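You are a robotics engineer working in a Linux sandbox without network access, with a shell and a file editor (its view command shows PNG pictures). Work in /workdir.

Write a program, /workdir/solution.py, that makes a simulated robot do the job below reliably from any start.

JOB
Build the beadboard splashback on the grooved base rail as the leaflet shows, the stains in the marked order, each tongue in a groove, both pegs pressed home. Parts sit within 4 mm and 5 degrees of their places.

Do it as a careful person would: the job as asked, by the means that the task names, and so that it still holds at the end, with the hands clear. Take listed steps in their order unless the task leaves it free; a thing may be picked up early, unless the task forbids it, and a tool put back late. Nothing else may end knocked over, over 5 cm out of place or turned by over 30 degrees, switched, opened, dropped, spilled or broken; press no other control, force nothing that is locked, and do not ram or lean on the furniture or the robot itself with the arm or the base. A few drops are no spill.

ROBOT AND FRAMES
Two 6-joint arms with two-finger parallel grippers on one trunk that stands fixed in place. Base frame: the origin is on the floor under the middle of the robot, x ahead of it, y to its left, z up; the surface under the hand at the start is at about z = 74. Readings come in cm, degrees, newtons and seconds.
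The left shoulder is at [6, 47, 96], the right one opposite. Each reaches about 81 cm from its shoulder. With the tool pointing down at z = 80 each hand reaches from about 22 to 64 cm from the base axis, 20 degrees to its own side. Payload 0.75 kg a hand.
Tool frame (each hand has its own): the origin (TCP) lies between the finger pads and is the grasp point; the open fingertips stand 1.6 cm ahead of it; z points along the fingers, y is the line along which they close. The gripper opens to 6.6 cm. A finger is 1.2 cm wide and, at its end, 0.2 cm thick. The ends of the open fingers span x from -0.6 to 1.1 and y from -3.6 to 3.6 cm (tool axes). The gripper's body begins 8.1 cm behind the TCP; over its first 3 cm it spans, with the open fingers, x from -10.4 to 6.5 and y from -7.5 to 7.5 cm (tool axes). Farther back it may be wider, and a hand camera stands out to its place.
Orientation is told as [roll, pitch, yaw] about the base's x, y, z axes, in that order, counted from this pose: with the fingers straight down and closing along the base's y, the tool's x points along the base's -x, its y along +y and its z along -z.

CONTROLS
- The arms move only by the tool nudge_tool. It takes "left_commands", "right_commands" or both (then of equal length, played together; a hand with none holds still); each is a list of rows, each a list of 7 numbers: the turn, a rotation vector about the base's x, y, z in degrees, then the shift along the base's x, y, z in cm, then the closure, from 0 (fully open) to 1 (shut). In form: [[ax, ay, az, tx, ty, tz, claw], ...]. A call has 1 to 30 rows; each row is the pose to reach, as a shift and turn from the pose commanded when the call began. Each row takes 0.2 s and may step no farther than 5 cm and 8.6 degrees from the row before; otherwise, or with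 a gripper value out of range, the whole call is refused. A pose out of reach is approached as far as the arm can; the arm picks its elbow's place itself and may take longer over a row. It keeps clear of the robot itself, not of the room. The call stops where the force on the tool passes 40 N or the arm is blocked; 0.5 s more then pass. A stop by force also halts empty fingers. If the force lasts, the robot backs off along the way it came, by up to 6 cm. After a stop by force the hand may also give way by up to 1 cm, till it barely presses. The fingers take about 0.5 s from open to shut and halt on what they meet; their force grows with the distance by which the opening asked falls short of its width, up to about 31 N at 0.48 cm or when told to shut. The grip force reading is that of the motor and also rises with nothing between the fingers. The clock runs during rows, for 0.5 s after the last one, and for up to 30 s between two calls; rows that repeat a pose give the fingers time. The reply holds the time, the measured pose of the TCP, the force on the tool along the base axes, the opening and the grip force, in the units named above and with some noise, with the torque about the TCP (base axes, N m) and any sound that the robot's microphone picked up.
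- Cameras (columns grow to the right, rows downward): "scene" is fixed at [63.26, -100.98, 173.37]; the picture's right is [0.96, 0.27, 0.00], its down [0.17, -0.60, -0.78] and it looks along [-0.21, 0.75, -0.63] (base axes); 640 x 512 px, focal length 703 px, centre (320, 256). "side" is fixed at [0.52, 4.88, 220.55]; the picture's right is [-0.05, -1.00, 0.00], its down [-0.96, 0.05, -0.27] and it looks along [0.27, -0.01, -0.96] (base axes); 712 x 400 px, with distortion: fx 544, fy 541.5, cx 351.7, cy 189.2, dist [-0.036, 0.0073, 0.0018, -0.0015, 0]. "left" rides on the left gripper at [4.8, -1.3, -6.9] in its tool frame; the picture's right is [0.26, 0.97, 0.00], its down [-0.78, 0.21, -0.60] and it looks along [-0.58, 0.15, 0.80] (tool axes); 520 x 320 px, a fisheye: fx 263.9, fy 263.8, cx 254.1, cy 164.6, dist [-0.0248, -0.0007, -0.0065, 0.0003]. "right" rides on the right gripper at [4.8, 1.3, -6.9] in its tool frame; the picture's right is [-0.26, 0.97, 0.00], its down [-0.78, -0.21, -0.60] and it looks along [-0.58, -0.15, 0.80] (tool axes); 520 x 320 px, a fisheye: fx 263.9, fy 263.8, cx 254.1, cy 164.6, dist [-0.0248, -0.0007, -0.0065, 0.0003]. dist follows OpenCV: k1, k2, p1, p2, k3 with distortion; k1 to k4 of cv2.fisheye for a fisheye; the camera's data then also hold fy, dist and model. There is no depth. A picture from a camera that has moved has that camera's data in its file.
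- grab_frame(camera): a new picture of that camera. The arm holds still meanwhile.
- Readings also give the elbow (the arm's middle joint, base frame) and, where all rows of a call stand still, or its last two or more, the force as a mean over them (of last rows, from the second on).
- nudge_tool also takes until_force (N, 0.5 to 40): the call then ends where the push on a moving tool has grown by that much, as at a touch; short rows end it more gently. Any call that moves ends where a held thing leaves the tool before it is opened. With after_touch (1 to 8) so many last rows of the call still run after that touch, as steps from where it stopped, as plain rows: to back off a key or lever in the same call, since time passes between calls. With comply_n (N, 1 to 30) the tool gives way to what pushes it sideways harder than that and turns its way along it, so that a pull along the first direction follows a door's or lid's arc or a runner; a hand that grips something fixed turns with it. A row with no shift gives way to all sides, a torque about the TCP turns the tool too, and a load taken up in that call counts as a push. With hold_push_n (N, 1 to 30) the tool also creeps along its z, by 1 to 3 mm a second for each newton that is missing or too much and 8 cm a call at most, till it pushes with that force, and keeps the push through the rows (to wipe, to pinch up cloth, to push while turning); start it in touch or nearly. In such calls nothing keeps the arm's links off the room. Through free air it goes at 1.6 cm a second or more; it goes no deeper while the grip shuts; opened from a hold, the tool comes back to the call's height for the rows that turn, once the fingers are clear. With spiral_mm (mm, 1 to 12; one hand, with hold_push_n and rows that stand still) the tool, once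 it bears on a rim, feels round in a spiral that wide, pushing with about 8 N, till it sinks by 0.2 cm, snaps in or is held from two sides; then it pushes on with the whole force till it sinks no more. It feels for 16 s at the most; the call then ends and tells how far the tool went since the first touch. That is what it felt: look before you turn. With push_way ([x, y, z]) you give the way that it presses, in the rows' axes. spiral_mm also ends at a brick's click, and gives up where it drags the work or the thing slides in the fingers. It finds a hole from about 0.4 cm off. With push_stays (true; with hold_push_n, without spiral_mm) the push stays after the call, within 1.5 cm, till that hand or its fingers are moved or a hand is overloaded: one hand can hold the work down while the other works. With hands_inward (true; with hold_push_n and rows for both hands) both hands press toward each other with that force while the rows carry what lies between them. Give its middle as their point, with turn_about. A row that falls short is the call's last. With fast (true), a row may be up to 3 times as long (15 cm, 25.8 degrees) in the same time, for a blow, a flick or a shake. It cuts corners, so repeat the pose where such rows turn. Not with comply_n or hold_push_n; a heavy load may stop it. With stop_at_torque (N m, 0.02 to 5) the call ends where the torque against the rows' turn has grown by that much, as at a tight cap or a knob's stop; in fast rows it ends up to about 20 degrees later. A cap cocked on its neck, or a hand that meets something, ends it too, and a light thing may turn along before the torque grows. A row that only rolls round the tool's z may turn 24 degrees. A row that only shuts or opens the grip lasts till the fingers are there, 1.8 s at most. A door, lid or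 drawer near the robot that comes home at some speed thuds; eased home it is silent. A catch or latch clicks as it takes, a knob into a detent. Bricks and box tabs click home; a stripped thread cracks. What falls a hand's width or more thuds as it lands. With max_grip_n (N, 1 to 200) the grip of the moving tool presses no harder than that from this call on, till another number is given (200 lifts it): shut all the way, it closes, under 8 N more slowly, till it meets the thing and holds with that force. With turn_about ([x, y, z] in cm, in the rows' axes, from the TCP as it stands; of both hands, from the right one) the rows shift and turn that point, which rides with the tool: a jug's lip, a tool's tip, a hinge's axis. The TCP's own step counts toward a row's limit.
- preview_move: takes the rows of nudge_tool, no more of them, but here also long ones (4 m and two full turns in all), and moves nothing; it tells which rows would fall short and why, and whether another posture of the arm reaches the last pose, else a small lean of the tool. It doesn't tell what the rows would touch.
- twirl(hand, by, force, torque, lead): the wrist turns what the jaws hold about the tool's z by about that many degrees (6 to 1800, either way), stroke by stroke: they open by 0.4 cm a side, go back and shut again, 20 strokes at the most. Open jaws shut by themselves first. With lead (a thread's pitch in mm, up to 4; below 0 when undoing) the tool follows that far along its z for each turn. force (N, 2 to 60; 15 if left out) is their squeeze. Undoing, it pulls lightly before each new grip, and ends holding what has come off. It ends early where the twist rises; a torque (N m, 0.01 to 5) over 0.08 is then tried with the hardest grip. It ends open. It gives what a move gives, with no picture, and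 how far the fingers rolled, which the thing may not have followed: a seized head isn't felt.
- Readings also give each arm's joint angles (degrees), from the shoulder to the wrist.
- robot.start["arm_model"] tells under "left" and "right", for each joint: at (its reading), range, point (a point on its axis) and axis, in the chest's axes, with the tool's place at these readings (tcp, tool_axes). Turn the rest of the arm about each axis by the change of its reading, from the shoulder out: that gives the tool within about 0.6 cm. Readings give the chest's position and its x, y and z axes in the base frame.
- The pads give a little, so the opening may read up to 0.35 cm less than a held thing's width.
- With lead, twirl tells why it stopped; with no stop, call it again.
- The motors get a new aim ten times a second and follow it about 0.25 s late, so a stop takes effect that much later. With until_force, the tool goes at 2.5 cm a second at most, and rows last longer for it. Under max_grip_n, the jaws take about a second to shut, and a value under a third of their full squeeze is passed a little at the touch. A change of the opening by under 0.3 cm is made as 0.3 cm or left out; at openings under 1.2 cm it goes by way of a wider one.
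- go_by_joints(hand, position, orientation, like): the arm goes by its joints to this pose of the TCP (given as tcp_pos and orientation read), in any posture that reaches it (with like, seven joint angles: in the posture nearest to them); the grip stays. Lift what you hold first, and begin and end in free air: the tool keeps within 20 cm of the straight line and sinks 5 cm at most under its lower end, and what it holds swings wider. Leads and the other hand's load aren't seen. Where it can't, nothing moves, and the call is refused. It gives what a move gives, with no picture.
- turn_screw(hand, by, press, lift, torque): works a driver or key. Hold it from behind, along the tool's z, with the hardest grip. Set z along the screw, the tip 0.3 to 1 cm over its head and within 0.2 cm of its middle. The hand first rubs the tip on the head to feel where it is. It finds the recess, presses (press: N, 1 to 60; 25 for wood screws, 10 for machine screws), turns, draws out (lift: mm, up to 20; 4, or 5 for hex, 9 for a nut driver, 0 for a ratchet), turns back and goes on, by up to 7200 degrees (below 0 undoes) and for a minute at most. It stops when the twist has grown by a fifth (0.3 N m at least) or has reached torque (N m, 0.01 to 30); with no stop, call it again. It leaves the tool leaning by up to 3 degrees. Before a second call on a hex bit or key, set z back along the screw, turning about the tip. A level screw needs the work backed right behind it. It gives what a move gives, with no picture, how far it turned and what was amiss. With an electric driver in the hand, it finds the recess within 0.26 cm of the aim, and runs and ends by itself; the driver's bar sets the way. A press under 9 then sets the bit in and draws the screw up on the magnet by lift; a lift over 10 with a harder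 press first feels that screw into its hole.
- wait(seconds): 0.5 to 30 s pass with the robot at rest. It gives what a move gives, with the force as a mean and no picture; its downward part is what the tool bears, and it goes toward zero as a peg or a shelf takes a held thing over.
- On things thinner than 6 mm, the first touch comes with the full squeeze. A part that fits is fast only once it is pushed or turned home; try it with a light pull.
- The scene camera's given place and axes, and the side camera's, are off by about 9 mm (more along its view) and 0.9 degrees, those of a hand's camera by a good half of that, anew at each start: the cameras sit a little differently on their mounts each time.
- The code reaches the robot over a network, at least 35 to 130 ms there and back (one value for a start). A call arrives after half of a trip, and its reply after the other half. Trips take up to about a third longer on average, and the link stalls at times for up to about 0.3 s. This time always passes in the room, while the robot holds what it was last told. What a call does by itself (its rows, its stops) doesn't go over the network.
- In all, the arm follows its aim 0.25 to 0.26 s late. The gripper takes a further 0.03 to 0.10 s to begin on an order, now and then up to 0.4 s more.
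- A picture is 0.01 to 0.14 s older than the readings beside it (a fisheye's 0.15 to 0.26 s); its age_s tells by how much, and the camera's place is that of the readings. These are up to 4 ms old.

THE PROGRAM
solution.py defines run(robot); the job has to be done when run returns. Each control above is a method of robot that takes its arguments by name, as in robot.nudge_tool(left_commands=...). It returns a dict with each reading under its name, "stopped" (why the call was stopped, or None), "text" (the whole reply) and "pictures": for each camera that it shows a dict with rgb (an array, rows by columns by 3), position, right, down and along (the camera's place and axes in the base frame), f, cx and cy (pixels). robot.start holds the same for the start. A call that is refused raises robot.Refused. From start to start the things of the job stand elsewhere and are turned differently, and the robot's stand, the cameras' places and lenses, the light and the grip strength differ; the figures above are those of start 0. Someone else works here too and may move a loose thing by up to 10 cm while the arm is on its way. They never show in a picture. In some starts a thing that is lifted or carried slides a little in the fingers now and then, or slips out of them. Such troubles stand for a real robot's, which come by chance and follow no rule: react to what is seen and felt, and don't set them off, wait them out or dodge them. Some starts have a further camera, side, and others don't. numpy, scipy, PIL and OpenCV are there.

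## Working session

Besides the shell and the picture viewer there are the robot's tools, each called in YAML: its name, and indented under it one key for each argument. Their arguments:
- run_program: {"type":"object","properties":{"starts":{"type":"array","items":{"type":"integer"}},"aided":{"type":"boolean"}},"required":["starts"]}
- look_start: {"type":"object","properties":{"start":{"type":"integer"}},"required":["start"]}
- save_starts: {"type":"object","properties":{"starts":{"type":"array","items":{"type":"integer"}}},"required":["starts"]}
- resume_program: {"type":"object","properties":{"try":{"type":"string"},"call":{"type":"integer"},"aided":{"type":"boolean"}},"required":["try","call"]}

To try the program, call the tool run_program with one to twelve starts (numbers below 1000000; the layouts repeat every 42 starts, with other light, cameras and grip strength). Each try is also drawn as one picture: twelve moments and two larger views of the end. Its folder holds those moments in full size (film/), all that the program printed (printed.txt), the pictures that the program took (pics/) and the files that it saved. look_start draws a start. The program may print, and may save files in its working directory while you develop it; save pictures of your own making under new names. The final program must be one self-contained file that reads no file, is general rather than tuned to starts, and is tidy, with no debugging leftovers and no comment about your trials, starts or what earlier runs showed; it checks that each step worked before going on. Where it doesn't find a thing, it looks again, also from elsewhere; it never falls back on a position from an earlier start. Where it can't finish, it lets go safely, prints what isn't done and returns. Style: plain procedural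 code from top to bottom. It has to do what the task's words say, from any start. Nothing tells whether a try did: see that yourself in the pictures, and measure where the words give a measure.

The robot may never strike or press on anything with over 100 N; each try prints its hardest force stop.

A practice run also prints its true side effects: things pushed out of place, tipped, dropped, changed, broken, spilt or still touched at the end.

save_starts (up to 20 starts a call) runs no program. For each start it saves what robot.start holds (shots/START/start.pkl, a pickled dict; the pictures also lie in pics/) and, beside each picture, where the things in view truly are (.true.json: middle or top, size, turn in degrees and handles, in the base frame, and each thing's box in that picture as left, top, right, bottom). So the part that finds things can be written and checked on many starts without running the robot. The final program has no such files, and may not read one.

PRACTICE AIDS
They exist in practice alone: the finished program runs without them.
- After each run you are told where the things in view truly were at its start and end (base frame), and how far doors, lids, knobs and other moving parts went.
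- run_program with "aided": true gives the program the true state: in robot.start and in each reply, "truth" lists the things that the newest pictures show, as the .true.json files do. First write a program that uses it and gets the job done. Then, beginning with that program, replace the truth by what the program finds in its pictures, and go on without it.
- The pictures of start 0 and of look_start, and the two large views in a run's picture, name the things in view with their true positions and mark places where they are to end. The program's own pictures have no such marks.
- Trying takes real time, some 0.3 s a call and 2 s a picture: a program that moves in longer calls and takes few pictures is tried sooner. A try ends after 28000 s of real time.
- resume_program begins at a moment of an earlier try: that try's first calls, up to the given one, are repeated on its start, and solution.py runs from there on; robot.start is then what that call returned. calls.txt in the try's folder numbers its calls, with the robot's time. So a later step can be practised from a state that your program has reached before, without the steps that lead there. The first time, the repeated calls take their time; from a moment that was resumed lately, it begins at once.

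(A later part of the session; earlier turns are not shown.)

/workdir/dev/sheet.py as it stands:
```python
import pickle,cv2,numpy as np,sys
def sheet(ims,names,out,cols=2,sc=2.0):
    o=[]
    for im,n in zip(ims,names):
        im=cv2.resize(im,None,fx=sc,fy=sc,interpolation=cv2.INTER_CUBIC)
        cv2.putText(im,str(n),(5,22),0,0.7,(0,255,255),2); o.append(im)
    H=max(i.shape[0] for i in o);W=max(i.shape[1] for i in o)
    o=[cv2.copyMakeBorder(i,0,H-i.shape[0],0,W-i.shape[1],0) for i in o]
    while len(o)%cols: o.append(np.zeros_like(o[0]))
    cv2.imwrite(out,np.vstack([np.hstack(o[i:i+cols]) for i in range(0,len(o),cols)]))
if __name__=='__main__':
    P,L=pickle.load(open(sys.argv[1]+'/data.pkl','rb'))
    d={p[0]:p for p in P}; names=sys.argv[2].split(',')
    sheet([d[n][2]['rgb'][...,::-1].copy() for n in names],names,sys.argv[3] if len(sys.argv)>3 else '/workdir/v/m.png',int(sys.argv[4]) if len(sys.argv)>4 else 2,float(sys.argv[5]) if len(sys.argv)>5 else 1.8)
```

```bash
cd /workdir; cat src/pb_fit.py
```

```text
# ---------------------------------------------------------------- putting parts in

def off_place(T, goal):
    """How far T is from goal: sideways, in height, and in degrees."""
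    v = gap(T, goal)
    return norm(v[:2]), v[2], norm(v[3:]) / DEG


def watch(arm, target, distance=24.0):
    """A picture by the other hand's camera of what this arm works on."""
    return look_at(other(arm), target, (0.5 * arm.side, -0.9, 0.4), distance, arm.held)


def follow(arms, way):
    """Takes the held thing along a way in, and tells whether nothing blocked it."""
    for T in way[-2::-1]:
        reply = move_thing(arms, T, 0.45, touching=True)
        if reply["stopped"] or max(gap(tool_pose(arm) @ arm.grip, T)[2] for arm in arms) > 0.6:
            return False
    return True


def hold_over(arm, way):
    """Takes the held thing to the start of its way in, once both cameras have shown how it sits in the fingers."""
    carry_to(arm, way[-1])
    own = take_shot(arm)
    if not measure_grip([arm], [own, watch(arm, arm.held.T[:3, 3] - 3 * UP)]):
        raise Setback(f"the cameras do not show the {arm.held.kind} in the hand")
    move_thing([arm], way[-1])


def lower_in(arm, way, where="panel"):
    """Brings the held thing in along the way, under the other hand's camera, and lets go of it once it stands."""
    thing = arm.held
    for aside in (0, 0, 0.15, -0.15):
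        hold_over(arm, way)
        follow([arm], shift(*aside * state.fixture.T[:3, 1]) @ way)
        measure_grip([arm], [take_shot(other(arm))])
        sideways, height, turn = off_place(thing.T, way[0])
        if height < 1.0 and sideways < 1.2 and turn < 8:
            let_go([arm], where)
            return
        straight([arm], [shift(z=way[-1, 2, 3] - thing.T[2, 3]) @ aimed_pose(arm)], 0.7)
    raise Setback(f"the {thing.kind} does not go in")


def standing_doubts(thing, seat):
    """How a part that stands in a seat may lean or be shifted."""
    foot = seat @ shift(z=thing.shape.boxes[:, 0, 2].min())
    return [spread_about(foot, (size, 0.05, 0.5 * size), (3 * size, 4 * size, size), thing) for size in (0.25, 0.8)]


def inspect(thing, goal, shots):
    """Finds in the pictures how a part stands that should be at goal, and tells how far it is from there."""
    if not refit(shots, thing, standing_doubts(thing, goal)):
        thing.where = "lost"
        raise Setback(f"the {thing.kind} is not to be seen in its place")
    return off_place(thing.T, goal)


def poke(arm, T, way, run_up, press, rub=None):
    """Comes up to the pose T along way with shut fingers, presses on by press cm, rubs to and fro by rub, and draws back."""
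    set_fingers([arm], 0)
    travel(arm, solve(arm, shift(*-run_up * way) @ T))
    straight([arm], [shift(*-0.8 * way) @ T], 0.7, touching=True)
    if rub is None:
        straight([arm], [shift(*press * way) @ T], 0.3, touching=True)
    else:
        depths = np.linspace(-0.8, press, 29)[1:]
        sways = np.sin(np.arange(28) * np.pi / 4) * (depths > 0)
        path = solve(arm, np.array([shift(*depth * way + sway * rub) @ T for depth, sway in zip(depths, sways)]))
        send([arm], [path[np.isfinite(strain(path))]], True)
    straight([arm], [shift(*-2.5 * way) @ T])


def press_down(thing, point, press):
    """Presses on a level face of the thing with a fingertip; returns the arm that did."""
    arm, T, cost = choose_poke(shift(*point) @ spin(0, np.pi), (0.6, 0.6), 0, (0, 15, 30, 45), 3, obstacles(thing))
    if np.isinf(cost):
        raise Setback(f"no fingertip reaches the {thing.kind}")
    poke(arm, T, -UP, 3, press)
    return arm


def stands_in_mortise(post, goal):
    sideways, height, turn = off_place(post.T, goal)
    return post.where == "panel" and sideways < 0.4 and height < 0.3 and turn < 3


def stand_post(post, side):
    """Stands a post in its mortise; the second one leans out as it goes in, to take the last tongue from below."""
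    goal = in_panel(side * POST_X, 0, POST_Z)
    if not stands_in_mortise(post, goal):
        stations = ((0, -0.2, 0), (0, 2.4, 0), (0, 3.9, 0), (0, 6.5, 0)) if side < 0 else (
            (0, -0.2, 0), (0, 1, 0), (-0.1, 2.1, 0), (0, 2.2, 6), (0, 3.9, 6), (1.0, 6.5, 6))
        way = np.array([goal @ shift(x, 0, height - 8.85) @ spin(1, lean * DEG) @ shift(z=8.85) for x, height, lean in stations])
        arm, way = fetch(post, make_plan(post, [way], [0]))
        lower_in(arm, way)
        post.T = goal
        inspect(post, goal, [take_shot(other(arm))])
    if not stands_in_mortise(post, goal):
        raise Setback(f"the {post.kind} does not stand upright in its mortise")
    post.T = goal


def stands_in_slot(board):
    T = inv(state.fixture.T) @ board.T
    return board.where == "panel" and abs(T[1, 3]) < 0.7 and T[2, 3] < SLOT_FLOOR + 8.9 and T[2, 2] > 0.98


def push_board(board, goal, press, rub):
    """Pushes a board along the slot, low on its tongue, to goal or as near as one arm reaches; returns that arm."""
    along = goal[:3, 0]
    space = max(gap(board.T, goal)[:3] @ along, 0)
    for short in np.arange(0, max(space - 1, 0.1), 2):
        end, run_up = goal @ shift(short), space - short + 1.7
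        face = end @ shift(2.4, 0, RAIL_TOP - SLOT_FLOOR - 6.3) @ spin(1, -np.pi / 2)
        pushed = Record(T=end @ shift(-1.0), shape=board.shape)
        arm, T, cost = choose_poke(face, (1.2, 0.25), 0.7, (0, 20, 35, 50, 65, 80, 95), run_up, obstacles(board) + [pushed])
        if np.isfinite(cost):
            poke(arm, T, -along, run_up, *((0,) if short else (press, rub * goal[:3, 1])))
            board.T = end
            return arm
    raise Setback("no fingertip reaches the board")


def set_board(board, index):
    """Stands the board in the rail's slot, clear of the last one, and pushes it onto that one's tongue."""
    goal = in_panel(board_x(index), 0, SLOT_FLOOR + 8)
    if not stands_in_slot(board):
        gaps = [1.4] + [space for space in (3, 6, 10, 15) if board_x(index) + space < 21.5]
        ways = [np.array([goal @ shift(space + x, 0, height) for x, height in ((0, -0.1), (0, 0.9), (0, 2.3), (1, 5))])
                for space in gaps]
        lower_in(*fetch(board, make_plan(board, ways, 0.15 * np.array(gaps))))
    for press, rub, allowed in ((2.4, 0.5, 0.18), (2.8, 0.8, 0.22), (3.2, 0.4, 0.27)):
        arm = push_board(board, goal, press, rub)
        sideways, height, turn = inspect(board, goal, [look_at(arm, board.T[:3, 3], (0.1, -1, 0.45), 22, board)])
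        if sideways < allowed and height < 0.3 and turn < 2:
            board.T = goal
            return
    raise Setback("a board does not go onto the tongue")


def cap_grasps(cap, way, things):
    """A grasp near its own end of the cap for each arm, for taking it along the way, and their cost."""
    grasps, total = [], 0
    for arm in state.arms:
        end = spin(2, np.pi * (arm.side * way[0, 1, 0] < 0))
        choice = [Record(**{**vars(g), "G": end @ g.G}) for g in CAP_END_GRASPS]
        costs = handling_costs(arm, cap, choice, way, things) + handling_costs(arm, cap, choice, way[:-3:-1], things)
        grasps.append(choice[costs.argmin()])
        total += costs.min()
    return grasps, total


def cap_way(T):
    """The cap's poses from T, straight up and over the panel, down to its place."""
    goal = in_panel(0, 0, CAP_TOP - 1.1)
    goal = goal @ spin(2, np.pi * (T[:3, 0] @ goal[:3, 0] < 0))
    over = shift(z=3.5) @ goal
    up = shift(z=over[2, 3] - T[2, 3]) @ T
    return np.r_[between(T, up, 6), between(up, over, 6), [goal]]


def take_cap(cap):
    """Picks the cap up with both hands; lays it ready first where it has to."""
    if cap.where == "hand" or np.isinf(cap_grasps(cap, cap_way(cap.T), obstacles(cap))[1]):
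        park_cap(cap)
    grasps, cost = cap_grasps(cap, cap_way(cap.T), obstacles(cap))
    if np.isinf(cost):
        raise Setback("the hands cannot bring the cap to its place")
    for arm in state.arms:
        rest(arm)
    pick_up(state.arms, cap, grasps)


def lower_cap(cap):
    """Lowers the groove of the cap, held by both hands, over the posts and the boards."""
    arms = state.arms
    over, goal = cap_way(cap.T)[-2:]
    move_thing(arms, shift(z=over[2, 3] - cap.T[2, 3]) @ cap.T, 2)
    for aside in (0, 0.15, -0.15, 0.3, -0.3):
        move_thing(arms, over, 1.5)
        refit([take_shot(arm) for arm in arms], cap, [spread_of(cap.T, (size, 0.15, size), (1, 2 * size, 0.3)) for size in (0.3, 0.8)])
        for arm in arms:
            arm.grip = inv(tool_pose(arm)) @ cap.T
        if follow(arms, shift(*aside * goal[:3, 1]) @ raised(goal, (-0.3, 0.3, 1.5, 3.5))):
            break
    move_thing(arms, goal, 0.4, touching=True)
    let_go(arms, "panel")
    cap.T = goal


def put_cap(cap):
    """Puts the cap on the posts and sees that it sits down on both."""
    if not all(arm.held for arm in state.arms):
        take_cap(cap)
    lower_cap(cap)
    goal = cap.T
    for _ in range(3):
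        inspect(cap, goal, [look_at(arm, in_panel(-20 * arm.side, 0, CAP_TOP)[:3, 3], (-0.3 * arm.side, -1, 0.4), 20, cap)
                            for arm in state.arms])
        ends = apply(cap.T, [(-20, 0, 1.1), (20, 0, 1.1)])
        if ends[:, 2].max() < TABLE + CAP_TOP + 0.25 and off_place(cap.T, goal)[0] < 0.35:
            return
        press_down(cap, ends[ends[:, 2].argmax()], 1.5)
    raise Setback("the cap does not sit down on the posts")


def arm_for(peg):
    return state.arms[things_of("peg")[1] is peg]


def hole_of(arm):
    return in_panel(-arm.side * POST_X, 0, CAP_TOP)


def insertions(arm):
    return [raised(hole_of(arm) @ roll, (0.3, 3.4)) for roll in ROLLS]


def peg_costs(arm, peg, things):
    """For each grasp of the head: what it takes the arm to bring the peg into its own hole."""
    return np.min([handling_costs(arm, peg, HEAD_GRASPS, way, things) for way in insertions(arm)], 0)


def take_peg(peg, arm):
    """Picks the peg up by its head so that the arm can set it; lays it ready first where it has to."""
    inserting = peg_costs(arm, peg, obstacles(peg))
    if (inserting + handling_costs(arm, peg, HEAD_GRASPS, raised(peg.T))).min() > 4:
        park_peg(peg)
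    costs = inserting + handling_costs(arm, peg, HEAD_GRASPS, raised(peg.T))
    if np.isinf(costs.min()):
        raise Setback("no grasp brings the peg to its hole")
    rest(other(arm))
    pick_up([arm], peg, [HEAD_GRASPS[costs.argmin()]])


def start_peg(peg, arm):
    """Brings the held peg upright over the arm's own hole, and sets it in."""
    hole = hole_of(arm)
    for _ in range(4):
        arm, way = fetch(peg, make_plan(peg, insertions(arm), np.zeros(len(ROLLS)), [holding(arm)]))
        carry_to(arm, way[-1])
        closing = state.fixture.T[:3, :3].T @ tool_pose(arm)[:3, 1]
        shots = [take_shot(arm), look_at(other(arm), hole[:3, 3] + 2 * UP, closing * np.sign(closing @ (arm.side, -1, 0)) + 0.4 * UP, 15, peg)]
        if measure_grip([arm], shots) and off_place(peg.T, way[-1])[2] < 5:
            break
    seen = find_hole(shots, hole)
    goal = pose(way[0, :3, :3], (hole if seen is None else seen)[:3, 3] - 0.7 * UP)
    move_thing([arm], shift(z=3) @ goal, 0.4)
    if not follow([arm], raised(goal, (0.9, 1.7, 3))) and peg.T[2, 3] > goal[2, 3] + 2:
        send([arm], [np.repeat(arm.aim[None], 3, 0)], True, hold_push_n=8, spiral_mm=4, push_way=[0, 0, -1])
    measure_grip([arm], [take_shot(arm), take_shot(other(arm))])
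    sideways, height, turn = off_place(peg.T, goal)
    if sideways > 0.5 or height > 1.9 or peg.T[2, 2] < 0.97:
        straight([arm], [shift(z=4) @ aimed_pose(arm)], 0.7)
        raise Setback("the peg misses its hole")
    let_go([arm], "panel")
    peg.T = shift(z=max(height, 0)) @ goal


def set_peg(peg):
    """Sets the peg into its hole and presses it home."""
    arm = arm_for(peg)
    if peg.where == "table":
        take_peg(peg, arm)
    if peg.where == "hand":
        start_peg(peg, arm)
    home = shift(z=TABLE + CAP_TOP - 0.7 - peg.T[2, 3]) @ peg.T
    for press in (1.8, 2.1, 2.4):
        press_down(peg, apply(home, [0, 0, 1.9]), press)
        peg.T = home
        _, height, _ = inspect(peg, home, [look_at(arm, home[:3, 3] + UP, (0, -1, 0.2), 13, peg)])
        if height < 0.15:
            return
    raise Setback("a peg does not go home")


# ---------------------------------------------------------------- laying things ready

def once_built(thing):
    """What will be in the way of handling the thing when the panel stands."""
    return [t for t in obstacles(thing) if t.where == "fixed" or (t.kind, t.where) == ("peg", "table")] + [
        Record(T=in_panel(0, 0, -2.3 * (thing.kind == "cap")), shape=SHAPES["panel"], kind="panel", where="panel")]


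def as_lying(thing):
    return thing.T if thing.where == "table" else in_panel(0) @ RESTING[thing.kind][0]


def moved_to(T, places):
    """The poses of a thing that lies at T when it is moved to these places (x, y, degrees turned)."""
    poses = spin(2, places[:, 2] * DEG) @ pose(T[:3, :3])
    poses[:, :3, 3] = apply(state.fixture.T, np.c_[places[:, :2], np.full(len(places), T[2, 3] - TABLE)])
    return poses


def room_for(thing, poses, things):
    points = apply(poses, thing.shape.skin)
    return room(points, np.zeros(points.shape[1]), things)


def pick_costs(thing, things):
    return np.array([handling_costs(arm, thing, GRASPS[thing.kind], raised(thing.T), things) for arm in state.arms])


def lay_down(thing, spots, costs, judge=None):
    """Moves a thing that lies on the table, or is held, to the best of these spots; judge adds to the cost of a spot."""
    if thing.where == "hand":
        arm = holders()[0]
        grasps = [holding(arm)]
        moves = reach_costs(arm, grasps, spots)[None]
    else:
        make_room(thing)
        picks = pick_costs(thing, obstacles(thing))
        chosen = np.unique([k for row in picks for k in np.argsort(row)[:30] if np.isfinite(row[k])])
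        grasps = [GRASPS[thing.kind][k] for k in chosen]
        moves = [row[chosen, None] + reach_costs(arm, grasps, spots) for arm, row in zip(state.arms, picks) if grasps]
    if not grasps or not len(spots):
        raise Setback(f"the {thing.kind} cannot be laid ready")
    best = np.argsort(costs + np.min(moves, (0, 1)))[:50]
    extras = costs[best] + [judge(T) if judge else 0 for T in spots[best]]
    arm, way = fetch(thing, make_plan(thing, [raised(shift(z=0.1) @ T) for T in spots[best]], extras, grasps))
    carry_to(arm, way[-1])
    move_thing([arm], way[0], 0.7, touching=True)
    let_go([arm], "table")
    thing.T = shift(z=-0.1) @ way[0]
    if refit([take_shot(arm)], thing, lying_doubts(thing)) < 0.5:
        thing.where = "lost"
    if thing.where == "lost":
        search(thing)


def park_post(post, kept_free):
    """Lays a post near the table's front, clear of what is to be kept free."""
    lying = as_lying(post)
    askew = np.arctan2(lying[0, 2], lying[1, 2]) / DEG
    spots = moved_to(lying, grid(np.arange(-21, 22, 2), np.arange(-24, -17, 1.5), askew + np.array([-8, 0, 8, 172, 180, 188])))
    spots = spots[(room_for(post, spots, obstacles(post)) > 1) & (room_for(post, spots, kept_free) > 2.8)]
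    lay_down(post, spots, 0.1 * norm(spots[:, :3, 3] - post.T[:3, 3], axis=1))


def park_peg(peg, kept_free=()):
    """Lays the peg in front of the rail, if it can where the arm on its hole's side will take it."""
    spots = moved_to(as_lying(peg), grid(np.arange(-26, 27, 2), np.arange(-24, -7, 1.25), np.arange(0, 360, 30)))
    least = room_for(peg, spots, obstacles(peg) + list(kept_free))
    spots, least = spots[least > 1.3], least[least > 1.3]
    upright = [g for g in HEAD_GRASPS if g.G[1, 2] < -0.7 and abs(g.G[1, 1]) < 0.1 and g.G[2, 2] < -0.4]
    near_panel = np.maximum(0, 12 + apply(inv(state.fixture.T), spots[:, :3, 3])[:, 1])
    arm, later = arm_for(peg), once_built(peg)
    inserting = peg_costs(arm, peg, later)
    lay_down(peg, spots, np.minimum(reach_costs(arm, upright, spots).min(0), 4) + 0.4 * near_panel + AMPLE - least,
             lambda T: min((inserting + handling_costs(arm, peg, HEAD_GRASPS, raised(T), later)).min(), 5))


def crowding(cap, spots):
    """For each loose thing (rows), at which of these spots the cap would keep the fingers from it."""
    loose = [thing for thing in obstacles(cap) if thing.where == "table"]
    return loose, np.array([room_for(cap, spots, [thing]) < (1.3 if thing.kind == "peg" else 2.4)
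                            for thing in loose]).reshape(-1, len(spots))


def park_cap(cap):
    """Lays the cap in front of the rail, where both hands can take it beside the standing panel; clears that place first."""
    lying = as_lying(cap) @ spin(2, np.pi * (as_lying(cap)[:3, 0] @ cap.T[:3, 0] < 0))
    askew = gap(cap_way(lying)[-1], lying)[5] / DEG
    spots = moved_to(lying, grid((-3.4, -2, 0, 2, 3.4), np.arange(-15, -10, 1.0), askew + np.array([-3, 0, 3])))
    later = [thing for thing in once_built(cap) if thing.where != "table"]
    costs = np.array([min(cap_grasps(cap, cap_way(T), later)[1], 20) for T in spots])
    loose, crowded = crowding(cap, spots)
    best = np.argmin(costs + 2 * crowded.sum(0))
    for thing, in_the_way in zip(loose, crowded[:, best]):
        if in_the_way and cap.where == "table":
            attempt(park_peg if thing.kind == "peg" else park_post, thing, [Record(T=spots[best], shape=cap.shape)])
    free = room_for(cap, spots, obstacles(cap)) > 0.7
    lay_down(cap, spots[free], (costs + 10 * crowding(cap, spots)[1].sum(0))[free])


def make_room(thing):
    """Where a loose neighbour keeps the fingers from a lying thing, moves that neighbour away."""
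    for neighbour in obstacles(thing):
        if (thing.where == neighbour.where == "table" and np.isinf(pick_costs(thing, obstacles(thing)).min())
                and np.isfinite(pick_costs(thing, obstacles(thing, neighbour)).min())):
            moves = grid(np.arange(-9, 10, 1.5), np.arange(-9, 10, 1.5), (-4, 0, 4))
            spots = moved_to(neighbour.T, moves + (inv(state.fixture.T) @ neighbour.T)[:3, 3] * (1, 1, 0))
            free = (room_for(neighbour, spots, obstacles(neighbour)) > 0.7) & (room_for(neighbour, spots, [thing]) > 2.8)
            lay_down(neighbour, spots[free], 0.2 * norm(moves[free], axis=1))


def sweeps_for(peg):
    """Ways of an upright board that shift the peg toward where a hand can take it, and how poor each outcome is.

    Close by the rail the board's tongue ploughs the peg away from it; elsewhere the board's face pushes it.
    """
    x, y, _ = apply(inv(state.fixture.T), apply(peg.T, [0, 0, 0.5]))
    strokes = []
    if abs(y) < 5.4 and abs(x) < 26:
        for way, slant in grid((-1, 1), (35, 45)):
            blade = spin(2, np.arctan2(-np.sign(y) * np.sin(slant * DEG), way * np.cos(slant * DEG))) @ shift(-2.4)
            ends = [shift(x + way * along, 2.55 * np.sign(y)) @ blade for along in (-3.3, 7.5)]
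            strokes.append((*ends, (x + 3 * way, 7 * np.sign(y)), -3))
    for heading, length, aside, flip in grid(np.arange(0, 360, 20) * DEG, (4, 8), (-1, 0, 1), (-0.5, 0.5)):
        frame = shift(x, y) @ spin(2, heading)
        ends = [frame @ shift(along, aside) @ spin(2, flip * np.pi) for along in (-3.8, length - 1.6)]
        strokes.append((*ends, apply(frame, [length, 0, 0])[:2], 0.5 * abs(aside)))
    ways, costs = [], []
    for start, end, (x, y), cost in strokes:
        start, end = (in_panel(0, 0, 8.35) @ T for T in (start, end))
        way = np.array([shift(z=5.5) @ end, end, start, shift(z=5.5) @ start])
        swept = apply(between(start, end, 2), SHAPES["board"].skin)
        if room(swept, np.zeros(swept.shape[1]), [t for t in obstacles(peg) if t.where != "hand"]).min() > 0.1:
            spot = in_panel(x, y, 0.8)[:3, 3]
            far = min(norm((spot - arm.shoulder)[:2]) for arm in state.arms)
            free = 3 + room(spot[None, None], np.array([3.0]), [t for t in obstacles(peg) if t.where != "hand"])[0]
            ways.append(way)
            costs.append(cost + 0.6 * max(far - 60, 0) + 1.2 * max(5.5 - free, 0) + 3 * max(-22 - y, 0))
    best = np.argsort(costs)[:16]
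    return [ways[k] for k in best], np.array(costs)[best] - min(costs)


def sweep_peg(board, peg):
    """Sweeps a peg that no hand can take with a board's lower end, stroke by stroke, till one can."""
    for _ in range(7):
        if pick_costs(peg, [t for t in obstacles(peg) if t.where != "hand"]).min() < 4:
            return
        arm, way = fetch(board, make_plan(board, *sweeps_for(peg)))
        hold_over(arm, way)
        for T in way[-2::-1]:
            move_thing([arm], T, 0.5, touching=True)
        peg.T, peg.where = way[1], "lost"
        search(peg)
    raise GiveUp("a peg lies where no hand can take it")


def rack_again(board):
    """Puts the board back into a rack: leaning, one corner first, which then finds the end of the slot."""
    if board.where == "rack":
        return
    stations = ((0, 0, 0), (0, 1.2, 0), (0.3, 2.0, 4), (0.3, 1.9, 10), (-0.7, 1.9, 10), (-0.7, 3.2, 10), (-0.7, 5, 10))
    ways = [np.array([slot @ shift(end * (2.4 + x), 0, height - 8) @ spin(1, end * lean * DEG) @ shift(-2.4 * end, 0, 8)
                      for x, height, lean in stations]) for slot in free_slots() for end in (-1, 1)]
    arm, way = fetch(board, make_plan(board, ways, np.zeros(len(ways))))
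    lower_in(arm, way, "rack")
    board.T = way[0]


def set_aside(thing):
    """Frees the hand: a board goes back into a rack, anything else onto a clear spot of the table."""
    if thing.kind == "board":
        return rack_again(thing)
    places = grid(np.arange(-24, 25, 3), np.arange(-23, -7, 2), np.arange(0, 360, 15))
    spots = np.concatenate([moved_to(in_panel(0) @ resting, places) for resting in RESTING[thing.kind]])
    least = room_for(thing, spots, obstacles(thing))
    lay_down(thing, spots[least > 1], AMPLE - least[least > 1])


def put_down(arms):
    """Lowers what the hands hold till it rests on something, and lets go."""
    thing = arms[0].held
    poses = raised(thing.T, -np.arange(0, 60, 0.2))
    rests = (room_for(thing, poses, obstacles(thing)) < 0) | (apply(poses, thing.shape.skin)[..., 2].min(1) < TABLE)
    move_thing(arms, poses[rests.argmax()], touching=True)
    let_go(arms, "lost")
```

```bash
cd /workdir; cat dev/full.py dev/hooks.py dev/res.py dev/x.py dev/mk.sh dev/v.py | head -220; ls runs/025_start50 | head -20; wc runs/025_start50/log.txt
```

```text
import traceback as _tb
def _d(x):
    if hasattr(x,'kind'): return f'{x.kind}{"/"+x.stain if getattr(x,"stain",None) else ""}@{apply(inv(state.fixture.T),x.T[:3,3]).round(1)}'
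    if hasattr(x,'shoulder'): return x.name
    if isinstance(x,list) and x and hasattr(x[0],'shoulder'): return '+'.join(a.name for a in x)
    return x if np.isscalar(x) else '.'
def logged(name):
    f=globals()[name]
    def g(*a,**k):
        say('>',name,*[_d(x) for x in a])
        try: return f(*a,**k)
        except Exception as e:
            if not getattr(e,'told',0): e.told=1; DEV.bad=getattr(DEV,'bad',[])+[f'{DEV.t:.0f}s {e}']; say('  !!',name,type(e).__name__,e,[f'{x.name}:{x.lineno}' for x in _tb.extract_tb(e.__traceback__)[1:]])
            raise
    g.__name__=name; globals()[name]=g
for _n in 'stand_post set_board put_cap set_peg park_cap park_post park_peg sweep_peg rack_again search recover hand_over pick_up press_down push_board take_peg start_peg settle_groove settle_tongue lay_down set_aside put_down take_cap'.split(): logged(_n)
_att=attempt
DEV.depth=0; DEV.step=0
def attempt(action,thing,*d):
    if DEV.depth==0: DEV.step+=1; save_state(f's{DEV.step:02d}')
    DEV.depth+=1
    try: return _att(action,thing,*d)
    finally: DEV.depth-=1
_stock=take_stock
def take_stock():
    m=_stock(); say('marks',m); say('things',*[_d(t)+':'+t.where for t in state.things]); state.marks=m; return m
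_insp=inspect
def inspect(t,g,s):
    r=_insp(t,g,s); say('inspect',t.kind,np.array(r)); return r
_ttf=turn_to_fit
def turn_to_fit(*a): r=_ttf(*a); say('turned',r); return r
_ig=is_gone
def is_gone(s,t):
    r=_ig(s,t)
    if r: say('GONE',_d(t),dump(s,[t],'gone'))
    return r
_fot=find_on_table
def find_on_table(s,t):
    q=DEV.quiet; DEV.quiet=True; r=_fot(s,t); DEV.quiet=q; say('find',_d(t),r,[dump(x,[t],'found') for x in nearest_shots(s,t,1)]); return r
_gs=groove_shade
def groove_shade(s,t,side):
    r=_gs(s,t,side); say('groove',side,r,dump(s,[t],'groove')); return r
_sf=set_fingers
def set_fingers(arms,o):
    e=[gap(tool_pose(a),aimed_pose(a))*D6 for a in arms]; ch=arms[0].opening!=o; _sf(arms,o)
    if o==0 and ch and arms[0].width>.05: say('  shut',*e,[a.width for a in arms])
_fr=find_route
def find_route(arm,goal):
    p=_fr(arm,goal)
    if p is None: say('  no route',arm.name,arm.joints/DEG,goal/DEG,free_way(arm,np.array([arm.joints,goal])))
    else:
        c=free_way(arm,p)
        if c.min()<.4: say('  tight',arm.name,len(p),c[:12],c[-4:])
    return p
_fo=follow
def follow(arms,way):
    r=_fo(arms,way); say('  follow',r,*[gap(tool_pose(a)@a.grip,way[0])*D6 for a in arms],arms[0].wrench[:3]); return r
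_fh=find_hole
def find_hole(s,n):
    r=_fh(s,n); say('  hole',None if r is None else P6(r,n)[:2]); return r
_pk_=poke
def poke(arm,T,way,*a):
    _st=straight; out=[]
    def f(*b,**k): r=_st(*b,**k); out.append(gap(tool_pose(arm),T)[:3]@way); out.append(-arm.wrench[:3]@way); return r
    globals()['straight']=f
    try: _pk_(arm,T,way,*a)
    finally: globals()['straight']=_st; say('  poke',arm.name,np.array(out))
_run=run
def run(robot):
    t0=time.process_time()
    try: _run(Spy(robot))
    finally: say('end cpu',time.process_time()-t0,'rss',__import__('resource').getrusage(0).ru_maxrss//1024); print(str(getattr(DEV,'bad',[]))[:500])
# ---- development hooks
import pickle as _pk, os as _os
np.set_printoptions(precision=2,suppress=True,linewidth=220)
D6=np.r_[1,1,1,1/DEG,1/DEG,1/DEG]
DEV=Record(n=0,t=0,truth={},calls=0,fits=[],quiet=False)
def P6(T,ref): return untwist(inv(ref)@T)*D6
_LOG=open('log.txt','w')
def say(*a): print(f'[{DEV.t:.0f}s c{DEV.calls}]',*a,flush=True,file=_LOG)
class Spy:
    def __init__(s,r): s.r=r; s.start=r.start; s.Refused=r.Refused; s.note(r.start)
    def note(s,r):
        DEV.t=r.get('t',DEV.t); DEV.last=r
        if 'truth' in r: DEV.tr=r['truth']
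    def __getattr__(s,k):
        f=getattr(s.r,k)
        def g(*a,**kw):
            DEV.calls+=1; r=f(*a,**kw); s.note(r)
            if r.get('stopped'): say('STOP',r['stopped'])
            if any(w in r['text'] for w in('short','reach','itself','clear')): say('TEXT',[l for l in r['text'].split('\n') if ' ' in l.split(':')[0] and not l.startswith(('left_','right_','chest'))])
            if 'sound' in r: say('SOUND',r['sound'])
            return r
        return g
def truth_pose(x):
    n=x['name']; a=x['yaw']*DEG; c=x['centre']
    if 'board' in n: return 'board',shift(*c)@spin(2,a)
    if 'post' in n: return n,shift(*c)@spin(2,a)@spin(0,np.pi/2)@shift(-.2*(n[0]=='t'))
    if 'cap' in n: return 'cap',shift(*c)@spin(2,a)
    if 'peg' in n: return 'peg',shift(*c)@spin(2,a)@spin(0,np.pi/2)
    return None,None
def drawn(shot,things,sc=1.5):
    im=np.clip(shot.rgb[...,::-1],0,255).astype(np.uint8)
    im[shot.for_edges==0,0]=np.minimum(im[shot.for_edges==0,0].astype(int)+35,255)
    im=cv2.resize(im,None,fx=sc,fy=sc,interpolation=cv2.INTER_CUBIC)
    for t in things:
        P,uv,n,plain,w=outline(shot,t)
        for u,s in zip(uv,plain): cv2.circle(im,tuple(int(x) for x in ((u+.5)*sc-.5)*16),10,(0,0,255) if t.kind=='fixture' else (0,255,0) if s else (255,80,0),-1,cv2.LINE_AA,4)
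    return im
def dump(shot,things,tag):
    DEV.n+=1; im=drawn(shot,things); cv2.putText(im,f'{DEV.n} {tag}',(5,18),0,.55,(0,255,255),1,cv2.LINE_AA); cv2.imwrite(f'f{DEV.n:03d}.jpg',im,[1,88]); return DEV.n
_fit=fit_outline
def fit_outline(shots,thing,mover,cov):
    T0=mover.T.copy(); r=_fit(shots,thing,mover,cov)
    if mover is thing and thing.kind!='fixture' and not DEV.quiet:
        ns=[dump(s,[state.fixture,thing],f'{thing.kind} {r.share:.2f}') for s in shots]
        say('fit',thing.kind,thing.where,ns,f'{r.share:.2f} L{r.length:.0f}',P6(thing.T,T0))
    return r
def truth_near(thing):
    DEV.tr=[]; state.robot.grab_frame(camera='scene')
    c=[x for x in DEV.tr if thing.kind.split()[-1] in x['name']]
    if not c: return None
    x=min(c,key=lambda x:norm(x['centre']-thing.T[:3,3])); return apply(inv(state.fixture.T),x['centre']),x['yaw'],x['tilt']
def save_state(name):
    r=state.robot; state.robot=None; _pk.dump((state,DEV.calls),open(name+'.pkl','wb')); state.robot=r; say('saved',name)
def load_state(path,robot):
    s,n=_pk.load(open(path,'rb')); vars(state).update(vars(s)); state.robot=Spy(robot); DEV.calls=n
def begin_aided(robot):
    state.robot=Spy(robot); st=robot.start
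    state.arms=[make_arm(st,h) for h in('left','right')]
    for a in state.arms: begin_calibration(a,st['pictures'][a.name])
    s=int(_os.getcwd().split('start')[-1].split('_')[0])%42
    import json; tr=json.load(open(f'/workdir/shots/{s}/pics/000_side.true.json'))['things']
    b=np.array([x['centre'] for x in tr if 'board' in x['name']]); dx=round(b[:,0].min()-29.8); dy=round(b[:,1].max()-35.5)
    state.things=[]; state.fixture=add_thing('fixture',shift(49.5+dx,-1+dy,74)@spin(2,-np.pi/2),'fixed')
    for x in tr:
        k,T=truth_pose(x)
        if k: add_thing(k,T,'rack' if k=='board' else 'table').stain=x['name'].split()[0]
def report(arm,tag,ref):
    say(tag,'thing',P6(arm.held.T,ref) if arm.held else P6(tool_pose(arm),ref),'err',gap(tool_pose(arm),aimed_pose(arm))*D6,'F',arm.wrench[:3],'w',arm.width)
ORDER='bare honey bare honey walnut walnut honey bare honey bare'.split()
def pick_board(i):
    c=[b for b in state.things if b.kind=='board' and b.where=='rack' and b.stain==ORDER[i]]
    return min(c,key=lambda b:(np.sign(apply(inv(state.fixture.T),b.T[:3,3])[0])*(1 if i<5 else -1),b.T[0,3]))
def panel_truth():
    DEV.tr=[]; state.robot.grab_frame(camera='scene'); o=[]
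    for x in DEV.tr:
        p=apply(inv(state.fixture.T),x['centre'])
        if abs(p[1])<2.5 and abs(p[0])<28: o.append((round(p[0],1),round(p[1],1),round(p[2],1),x['name'][:2],x['yaw'],x['tilt']))
    return ' '.join(f'{n}({a},{b},{c}|{y:.0f},{t})' for a,b,c,n,y,t in sorted(o))
def run(robot):
    load_state(RES,robot); t0=time.process_time()
    for t in state.things: t.shape=SHAPES[t.kind]; t.stayed=getattr(t,'stayed',False)
    try: REST()
    except (GiveUp,Setback) as e: print('gave up',e)
    say(panel_truth()); print(str(getattr(DEV,'bad',[]))[:500])
RES='/workdir/runs/023_start48/s14.pkl'
def REST():
    index=7; board=next_board(state.marks[index],index); goal=in_panel(board_x(index),0,SLOT_FLOOR+8); out=[]
    for trial in range(18):
        ways=[np.array([goal@shift(1.4+x,0,h) for x,h in ((0,-0.1),(0,0.9),(0,2.3),(1,5))])]
        lower_in(*fetch(board,make_plan(board,ways,[0])))
        res=[]
        for press,rub in [((2.4,0),(2.4,.5),(3.2,.7)),((2.4,.5),(2.4,0),(3.2,.7))][trial%2]:
            arm=push_board(board,goal,press,rub)
            s,h,t=inspect(board,goal,[look_at(arm,board.T[:3,3],(0.1,-1,0.45),22,board)])
            res.append((press,rub,round(float(s),2)))
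            if s<.25: board.T=goal; break
        out.append(res); say('TRIAL',res)
    for r in out: print(r)
#!/bin/bash
cd /workdir; cat src/p*.py dev/hooks.py "$@" > solution.py; python3 -m py_compile solution.py
import sys,cv2,glob
sys.path.insert(0,'/workdir/dev')
from sheet import sheet
d=sorted(glob.glob('/workdir/runs/'+sys.argv[1]+'*'))[0]; ns=[]
for p in sys.argv[2].split(','):
    a,*b=p.split('-'); ns+=list(range(int(a),int(b[0] if b else a)+1))
sheet([cv2.imread(f'{d}/f{n:03d}.jpg') for n in ns],['']*len(ns),'/workdir/v/m.png',int(sys.argv[3]) if len(sys.argv)>3 else 2,float(sys.argv[4]) if len(sys.argv)>4 else 1)
calls.txt
f001.jpg
f002.jpg
f003.jpg
f004.jpg
f005.jpg
f006.jpg
f007.jpg
f008.jpg
f009.jpg
f010.jpg
f011.jpg
f012.jpg
f013.jpg
f014.jpg
f015.jpg
f016.jpg
f017.jpg
f018.jpg
f019.jpg
  371  4267 25026 runs/025_start50/log.txt
```

```bash
cd /workdir; grep -n "" runs/025_start50/log.txt | sed -n '215,371p' | cut -c1-190
```

```text
215:[1296s c521] > set_board board/honey@[-36.5   2.7   8.5] 8
216:[1308s c523] > pick_up left board/honey@[-36.5   2.7   8.5] .
217:[1315s c526] fit board rack [101] 0.76 L68 [ 0.11 -0.01  0.   -0.03  0.15 -0.03]
218:[1320s c529]   shut [ 0.11  0.04 -0.05 -0.02  0.13  0.14] [1.09]
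219:[1321s c530] > hand_over left . .
220:[1329s c533] fit board hand [102] 0.96 L68 [-0.07  0.11 -0.45  0.11 -0.69  0.24]
221:[1334s c536] fit board hand [103] 0.95 L66 [ 0.14 -0.08  0.02 -0.34 -0.02 -0.1 ]
222:[1339s c539]   shut [ 0.06  0.05 -0.03 -0.11 -0.    0.24] [4.77]
223:[1364s c549] fit board hand [104, 105] 0.74 L183 [ 0.01 -0.23 -0.04 -0.14  0.94  0.71]
224:[1371s c553]   follow True [-0.02  0.25  0.07  0.24 -0.42  0.19] [-4.4 -4.6  4.8]
225:[1371s c554] fit board hand [106] 0.69 L81 [ 0.02 -0.06  0.01 -0.9  -0.26  0.23]
226:[1374s c556] > push_board board/honey@[18.3 -0.1 10.6] . 2.4 0.5
227:[1376s c557]   tight right 129 [-0.12 -0.16 -0.18 -0.17 -0.1   0.04  0.24  0.49  0.79  1.12  1.43  1.74] [1.06 1.01 0.81 0.81]
228:[1400s c562]   poke right [-0.87  4.22 -2.55 -4.29]
229:[1411s c566] fit board panel [107] 0.98 L89 [-0.03 -0.06  0.06  0.32 -0.16 -0.  ]
230:[1411s c566] inspect board [0.07 0.06 0.35]
231:[1411s c566] saved s16
232:[1411s c566] > set_board board/bare@[34.5  2.7  8.5] 9
233:[1418s c567] > pick_up right board/bare@[34.5  2.7  8.5] .
234:[1424s c570] fit board rack [108] 0.87 L29 [ 0.01 -0.01 -0.   -0.11 -0.01  0.08]
235:[1429s c573]   shut [-0.08 -0.    0.05 -0.15 -0.05  0.14] [1.09]
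236:[1439s c578] fit board hand [109, 110] 0.62 L148 [-0.19  0.03 -0.14  0.83  4.01  1.08]
237:[1444s c581]   follow False [ 0.34  0.28  1.99  1.12 -1.03 -0.36] [ 6.1  1.4 11.8]
238:[1444s c582] fit board hand [111] 0.85 L92 [ 0.28 -0.04  0.17 -0.38 -2.82 -0.36]
239:[1449s c587] fit board hand [112, 113] 0.62 L148 [-0.14  0.01 -0.17  0.75  1.27  0.96]
240:[1454s c590]   follow False [ 0.27  0.38  1.93  0.86 -0.76 -0.18] [4.9 1.3 9.9]
241:[1454s c591] fit board hand [114] 0.84 L94 [ 0.4  -0.04  0.2  -0.47 -4.24 -0.24]
242:[1460s c596] fit board hand [115, 116] 0.64 L142 [-0.12  0.06 -0.01  0.81  1.32  0.67]
243:[1466s c599]   follow False [ 0.26  0.41  2.03  1.11 -0.8   0.17] [ 3.9  0.4 10.1]
244:[1466s c600] fit board hand [117] 0.86 L92 [ 0.48 -0.07  0.08 -0.67 -5.04 -0.3 ]
245:[1472s c605] fit board hand [118, 119] 0.69 L141 [-0.18  0.09 -0.11  0.72  1.93  0.48]
246:[1476s c607]   follow False [ 0.34  0.19  3.25  0.8  -1.09 -0.09] [1.7 0.5 7.1]
247:[1476s c608] fit board hand [120] 0.78 L96 [ 0.33 -0.06  0.01 -0.59 -3.16 -0.2 ]
248:[1478s c609]   !! set_board Setback the board does not go in ['set_board:1682', 'lower_in:1592']
249:[1478s c609] > recover
250:[1483s c610] > set_board board/bare@[21.5 -0.1 15. ] 9
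251:[1489s c614] fit board hand [121, 122] 0.70 L156 [ 0.    0.03 -0.15 -0.16  0.41 -0.18]
252:[1494s c617]   follow False [ 0.23  0.25  1.67  0.73 -0.75  0.01] [4.4 0.4 8.7]
253:[1494s c618] fit board hand [123] 0.89 L80 [ 0.23 -0.04  0.03 -0.41 -2.51 -0.22]
254:[1499s c623] fit board hand [124, 125] 0.66 L152 [-0.13  0.07 -0.02  0.43  1.21  0.3 ]
255:[1503s c625]   follow False [ 0.3   0.27  3.04  0.64 -0.84 -0.05] [-0.1 -0.9  6.4]
256:[1503s c626] fit board hand [126] 0.78 L96 [ 0.28 -0.08 -0.05 -0.71 -2.51 -0.43]
257:[1507s c631] fit board hand [127, 128] 0.63 L154 [-0.16  0.1  -0.03  0.93  1.47  0.71]
258:[1513s c635]   follow False [ 0.4   0.59  1.49  1.63 -1.04 -0.2 ] [ 5.   0.3 13.1]
259:[1513s c636] fit board hand [129] 0.88 L83 [ 0.53 -0.1   0.06 -0.85 -5.21 -0.42]
260:[1518s c641] fit board hand [130, 131] 0.63 L154 [-0.21  0.05  0.    0.6   2.14  0.8 ]
261:[1525s c645]   follow False [ 0.41  0.54  1.45  1.36 -1.12 -0.04] [-0.2 -1.3 10.6]
262:[1525s c646] fit board hand [132] 0.89 L82 [ 0.49 -0.1   0.05 -0.88 -4.91 -0.37]
263:[1527s c647]   !! set_board Setback the board does not go in ['set_board:1682', 'lower_in:1592']
264:[1527s c647] > recover
265:[1527s c647] > set_aside board/bare@[21.6 -0.4 14.1]
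266:[1527s c647] > rack_again board/bare@[21.6 -0.4 14.1]
267:[1534s c651] fit board hand [133, 134] 0.51 L154 [-0.26  0.02 -0.15  0.44  2.77  0.52]
268:[1534s c651] fit board hand [135, 136] 0.68 L145 [-0.3   0.07 -1.31  0.07  3.03  0.13]
269:[1545s c657]   follow False [ 0.47  0.67  2.46  1.21 -1.12 -0.56] [ 1.1  1.7 14.7]
270:[1545s c658] fit board hand [137] 0.71 L98 [ 0.87 -0.1   0.23 -0.77 -6.32 -0.29]
271:[1549s c663] fit board hand [138, 139] 0.65 L151 [-0.34  0.01 -0.01  0.37  2.06  0.31]
272:[1561s c670]   follow True [ 0.02 -0.11  0.03 -0.2   0.14 -0.1 ] [0.7 0.1 3.9]
273:[1561s c671] fit board hand [140] 0.73 L77 [ 0.09  0.05 -0.01  0.3  -0.46  0.33]
274:[1577s c675] > set_board board/bare@[34.5 -8.5  8.5] 9
275:[1577s c675] > pick_up right board/bare@[34.5 -8.5  8.5] .
276:[1582s c677] fit board rack [141] 0.96 L28 [ 0.09  0.06  0.    0.13  0.13 -0.63]
277:[1587s c680]   shut [-0.05  0.04 -0.06 -0.29  0.05 -0.06] [1.09]
278:[1596s c685] fit board hand [142, 143] 0.71 L147 [ 0.02  0.07  0.01  0.39 -0.02  1.16]
279:[1602s c689]   follow True [ 0.01  0.08  0.14  0.1  -0.33  0.22] [1.6 0.  4.5]
280:[1602s c690] fit board hand [144] 1.00 L68 [ 0.06  0.   -0.02  0.04 -0.74  0.05]
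281:[1605s c692] > push_board board/bare@[21.3  0.  10.6] . 2.4 0.5
282:[1623s c697]   poke right [-1.    1.9  -2.54 -2.08]
283:[1637s c701] fit board panel [145] 0.97 L71 [-0.   -0.    0.    0.01 -0.2  -0.  ]
284:[1637s c701] inspect board [0.  0.  0.2]
285:[1637s c701] saved s17
286:[1637s c701] > stand_post grooved post@[ 15.3 -20.3   1.3] 1
287:[1650s c703] > pick_up left grooved post@[ 15.3 -20.3   1.3] .
288:[1654s c706] fit grooved post table [146] 0.96 L104 [-0.04 -0.   -0.09  0.02 -0.01  0.01]
289:[1659s c709]   shut [ 0.03 -0.1   0.06 -0.14 -0.01 -0.27] [3.55]
290:[1661s c710] > hand_over left . .
291:[1664s c712] fit grooved post hand [147] 0.93 L86 [ 0.13 -0.01  0.17  0.23  0.1  -0.01]
292:[1670s c715] fit grooved post hand [148] 0.82 L33 [-0.03  0.07 -0.02 -0.17 -0.45  0.04]
293:[1674s c718]   shut [ 0.15 -0.12 -0.09 -0.06 -0.01  0.12] [2.56]
294:[1694s c726] fit grooved post hand [149, 150] 0.82 L130 [ 0.16  0.08 -0.24  0.48 -0.51  0.43]
295:[1705s c732]   follow True [ 0.08  0.02  0.3   0.09 -0.35  0.06] [-3.2 -0.3  4.5]
296:[1705s c733] fit grooved post hand [151] 0.90 L37 [ 0.04 -0.01 -0.14 -0.05 -0.21 -0.04]
297:[1708s c736] fit grooved post panel [152] 0.91 L51 [-0.04  0.01 -0.02 -0.06 -0.26  0.  ]
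298:[1708s c736] inspect grooved post [ 0.04 -0.02  0.27]
299:[1708s c736] saved s18
300:[1708s c736] > put_cap cap@[  1.3 -11.4   1.1]
301:[1708s c736] > take_cap cap@[  1.3 -11.4   1.1]
302:[1719s c738] > pick_up left+right cap@[  1.3 -11.4   1.1] .
303:[1733s c744] fit cap table [153, 154] 0.77 L86 [ 0.03 -0.02 -0.01  0.   -0.07  0.04]
304:[1738s c747]   shut [ 0.07  0.07 -0.06  0.01  0.07 -0.01] [-0.11 -0.05 -0.01 -0.2  -0.04 -0.15] [3.58, 3.58]
305:[1746s c752] fit cap hand [155, 156] 0.92 L83 [-0.19  0.02  0.1   0.19  0.21 -0.02]
306:[1751s c755]   follow True [ 0.03 -0.13  0.47 -0.47 -0.26 -0.06] [ 0.16  0.15  0.45  0.32 -0.23 -0.14] [ 2.2 -1.3  9.1]
307:[1774s c766] fit cap panel [157, 158] 0.88 L301 [-0.01  0.09  0.05 -2.27  0.07 -0.  ]
308:[1774s c766] inspect cap [0.09 0.05 2.27]
309:[1774s c766] saved s19
310:[1774s c766] > set_peg peg@[-24.5 -19.2   0.8]
311:[1774s c766] > take_peg peg@[-24.5 -19.2   0.8] left
312:[1778s c767] > pick_up left peg@[-24.5 -19.2   0.8] .
313:[1783s c770] fit peg table [159] 0.73 L47 [ 0.11  0.    0.1  -0.35  0.29 -0.43]
314:[1787s c773]   shut [-0.03 -0.02  0.02  0.19 -0.1  -0.04] [1.47]
315:[1789s c774] > start_peg peg@[-24.3 -19.1   5.1] left
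316:[1803s c779] fit peg hand [160, 161] 0.62 L57 [ 0.11 -0.   -0.03 -2.12 -0.36 -0.12]
317:[1803s c779]   hole None
318:[1806s c781]   follow False [ 0.17 -0.01  1.59  0.26 -1.07 -0.01] [ 1.  -1.1  7.9]
319:[1812s c782] STOP stopped in row 3 (left hand): it sank and bears again, or is held from two sides; the commanded pose is now the measured one
320:[1812s c784] fit peg hand [162, 163] 0.67 L26 [-0.01  0.05  0.05  1.56  0.19  0.03]
321:[1816s c785]   !! start_peg Setback the peg misses its hole ['start_peg:1806']
322:[1816s c785] > recover
323:[1820s c786] > set_peg peg@[-24.1   0.3  23.7]
324:[1820s c786] > start_peg peg@[-24.1   0.3  23.7] left
325:[1825s c787] STOP stopped in row 16 (left hand): the held thing left the tool; the commanded pose is now the measured one
326:[1825s c787]   !! start_peg Setback the peg slipped out of the fingers ['start_peg:1792', 'carry_to:1542', 'travel:852', 'glide:831', 'send:809']
327:[1825s c787] > recover
328:[1829s c789] > search peg@[-30.2  -7.6  21.4]
329:[1853s c798] find peg@[-25.6  -9.8   0.8] False [164]
330:[1903s c823] find peg@[-40.2   2.8   0.8] False [165]
331:[1903s c823]   !! search Setback the peg is nowhere to be seen ['search:2065']
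332:[1903s c823] > recover
333:[1903s c823] > search peg@[-40.2   2.8   0.8]
334:[1922s c830] find peg@[-21.3  -9.4   0.8] False [166]
335:[1970s c855] find peg@[ 9.1 16.1  0.8] False [167]
336:[1970s c855]   !! search Setback the peg is nowhere to be seen ['search:2065']
337:[1970s c855] > recover
338:[1970s c855] > search peg@[ 9.1 16.1  0.8]
339:[1982s c861] find peg@[-3.8 14.3  0.8] False [168]
340:[2036s c887] find peg@[-29.4   4.1   0.8] False [169]
341:[2036s c887]   !! search Setback the peg is nowhere to be seen ['search:2065']
342:[2036s c887] > recover
343:[2036s c887] > search peg@[-29.4   4.1   0.8]
344:[2058s c895] find peg@[-22.  -11.3   0.8] False [170]
345:[2107s c920] find peg@[-29.8   2.8   0.8] False [171]
346:[2107s c920]   !! search Setback the peg is nowhere to be seen ['search:2065']
347:[2107s c920] > recover
348:[2107s c920] > search peg@[-29.8   2.8   0.8]
349:[2127s c927] find peg@[-15.3  -2.3   0.8] True [172]
350:[2135s c928] > set_peg peg@[-15.3  -2.3   0.8]
351:[2135s c928] > take_peg peg@[-15.3  -2.3   0.8] left
352:[2135s c928] > pick_up left peg@[-15.3  -2.3   0.8] .
353:[2141s c931] fit peg table [173] 0.34 L23 [ 0.01  0.   -0.22 -0.96  0.67  0.04]
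354:[2141s c931] fit peg table [174] 0.34 L23 [-0.08  0.   -0.28 -0.05  2.98  0.  ]
355:[2141s c931]   !! pick_up Setback the peg is no longer where it was ['pick_up:1474', 'close_on:1440', 'confirm:1413']
356:[2141s c931] > recover
357:[2141s c931] > search peg@[-15.3  -2.3   0.8]
358:[2161s c939] find peg@[-21.2 -10.2   0.8] False [175]
359:[2209s c964] find peg@[-23.    7.6   0.8] False [176]
360:[2209s c964]   !! search Setback the peg is nowhere to be seen ['search:2065']
361:[2209s c964] > recover
362:[2209s c964] > search peg@[-23.    7.6   0.8]
363:[2227s c971] find peg@[-25.5 -10.4   0.8] False [177]
364:[2278s c996] find peg@[-30.   -6.8   0.8] False [178]
365:[2278s c996]   !! search Setback the peg is nowhere to be seen ['search:2065']
366:[2278s c996] > recover
367:[2278s c996] > search peg@[-30.   -6.8   0.8]
368:[2298s c1004] find peg@[-25.5 -10.1   0.8] False [179]
369:[2345s c1029] find peg@[-29.4   4.8   0.8] False [180]
370:[2345s c1029]   !! search Setback the peg is nowhere to be seen ['search:2065']
371:[2351s c1030] end cpu 199.73202833599998 rss 350
```

```bash
cd /workdir; python3 dev/v.py 025_start50 109-111,116,117,120 2 0.8; cp v/m.png v/m1.png; python3 dev/v.py 025_start50 155-158,160-163 2 0.8; tail -30 runs/025_start50/printed.txt | cut -c1-400; ls runs/025_start50 | grep -v '^f[0-9]' | tr '\n' ' '
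```

```text
Not done: left peg, right peg (the peg is nowhere to be seen).
['1478s the board does not go in', '1527s the board does not go in', '1816s the peg misses its hole', '1825s the peg slipped out of the fingers', '1903s the peg is nowhere to be seen', '1970s the peg is nowhere to be seen', '2036s the peg is nowhere to be seen', '2107s the peg is nowhere to be seen', '2141s the peg is no longer where it was', '2209s the peg is nowhere to be seen', '2278s the peg i
calls.txt film film.png log.txt pics printed.txt s01.pkl s02.pkl s03.pkl s04.pkl s05.pkl s06.pkl s07.pkl s08.pkl s09.pkl s10.pkl s11.pkl s12.pkl s13.pkl s14.pkl s15.pkl s16.pkl s17.pkl s18.pkl s19.pkl solution.py 
```

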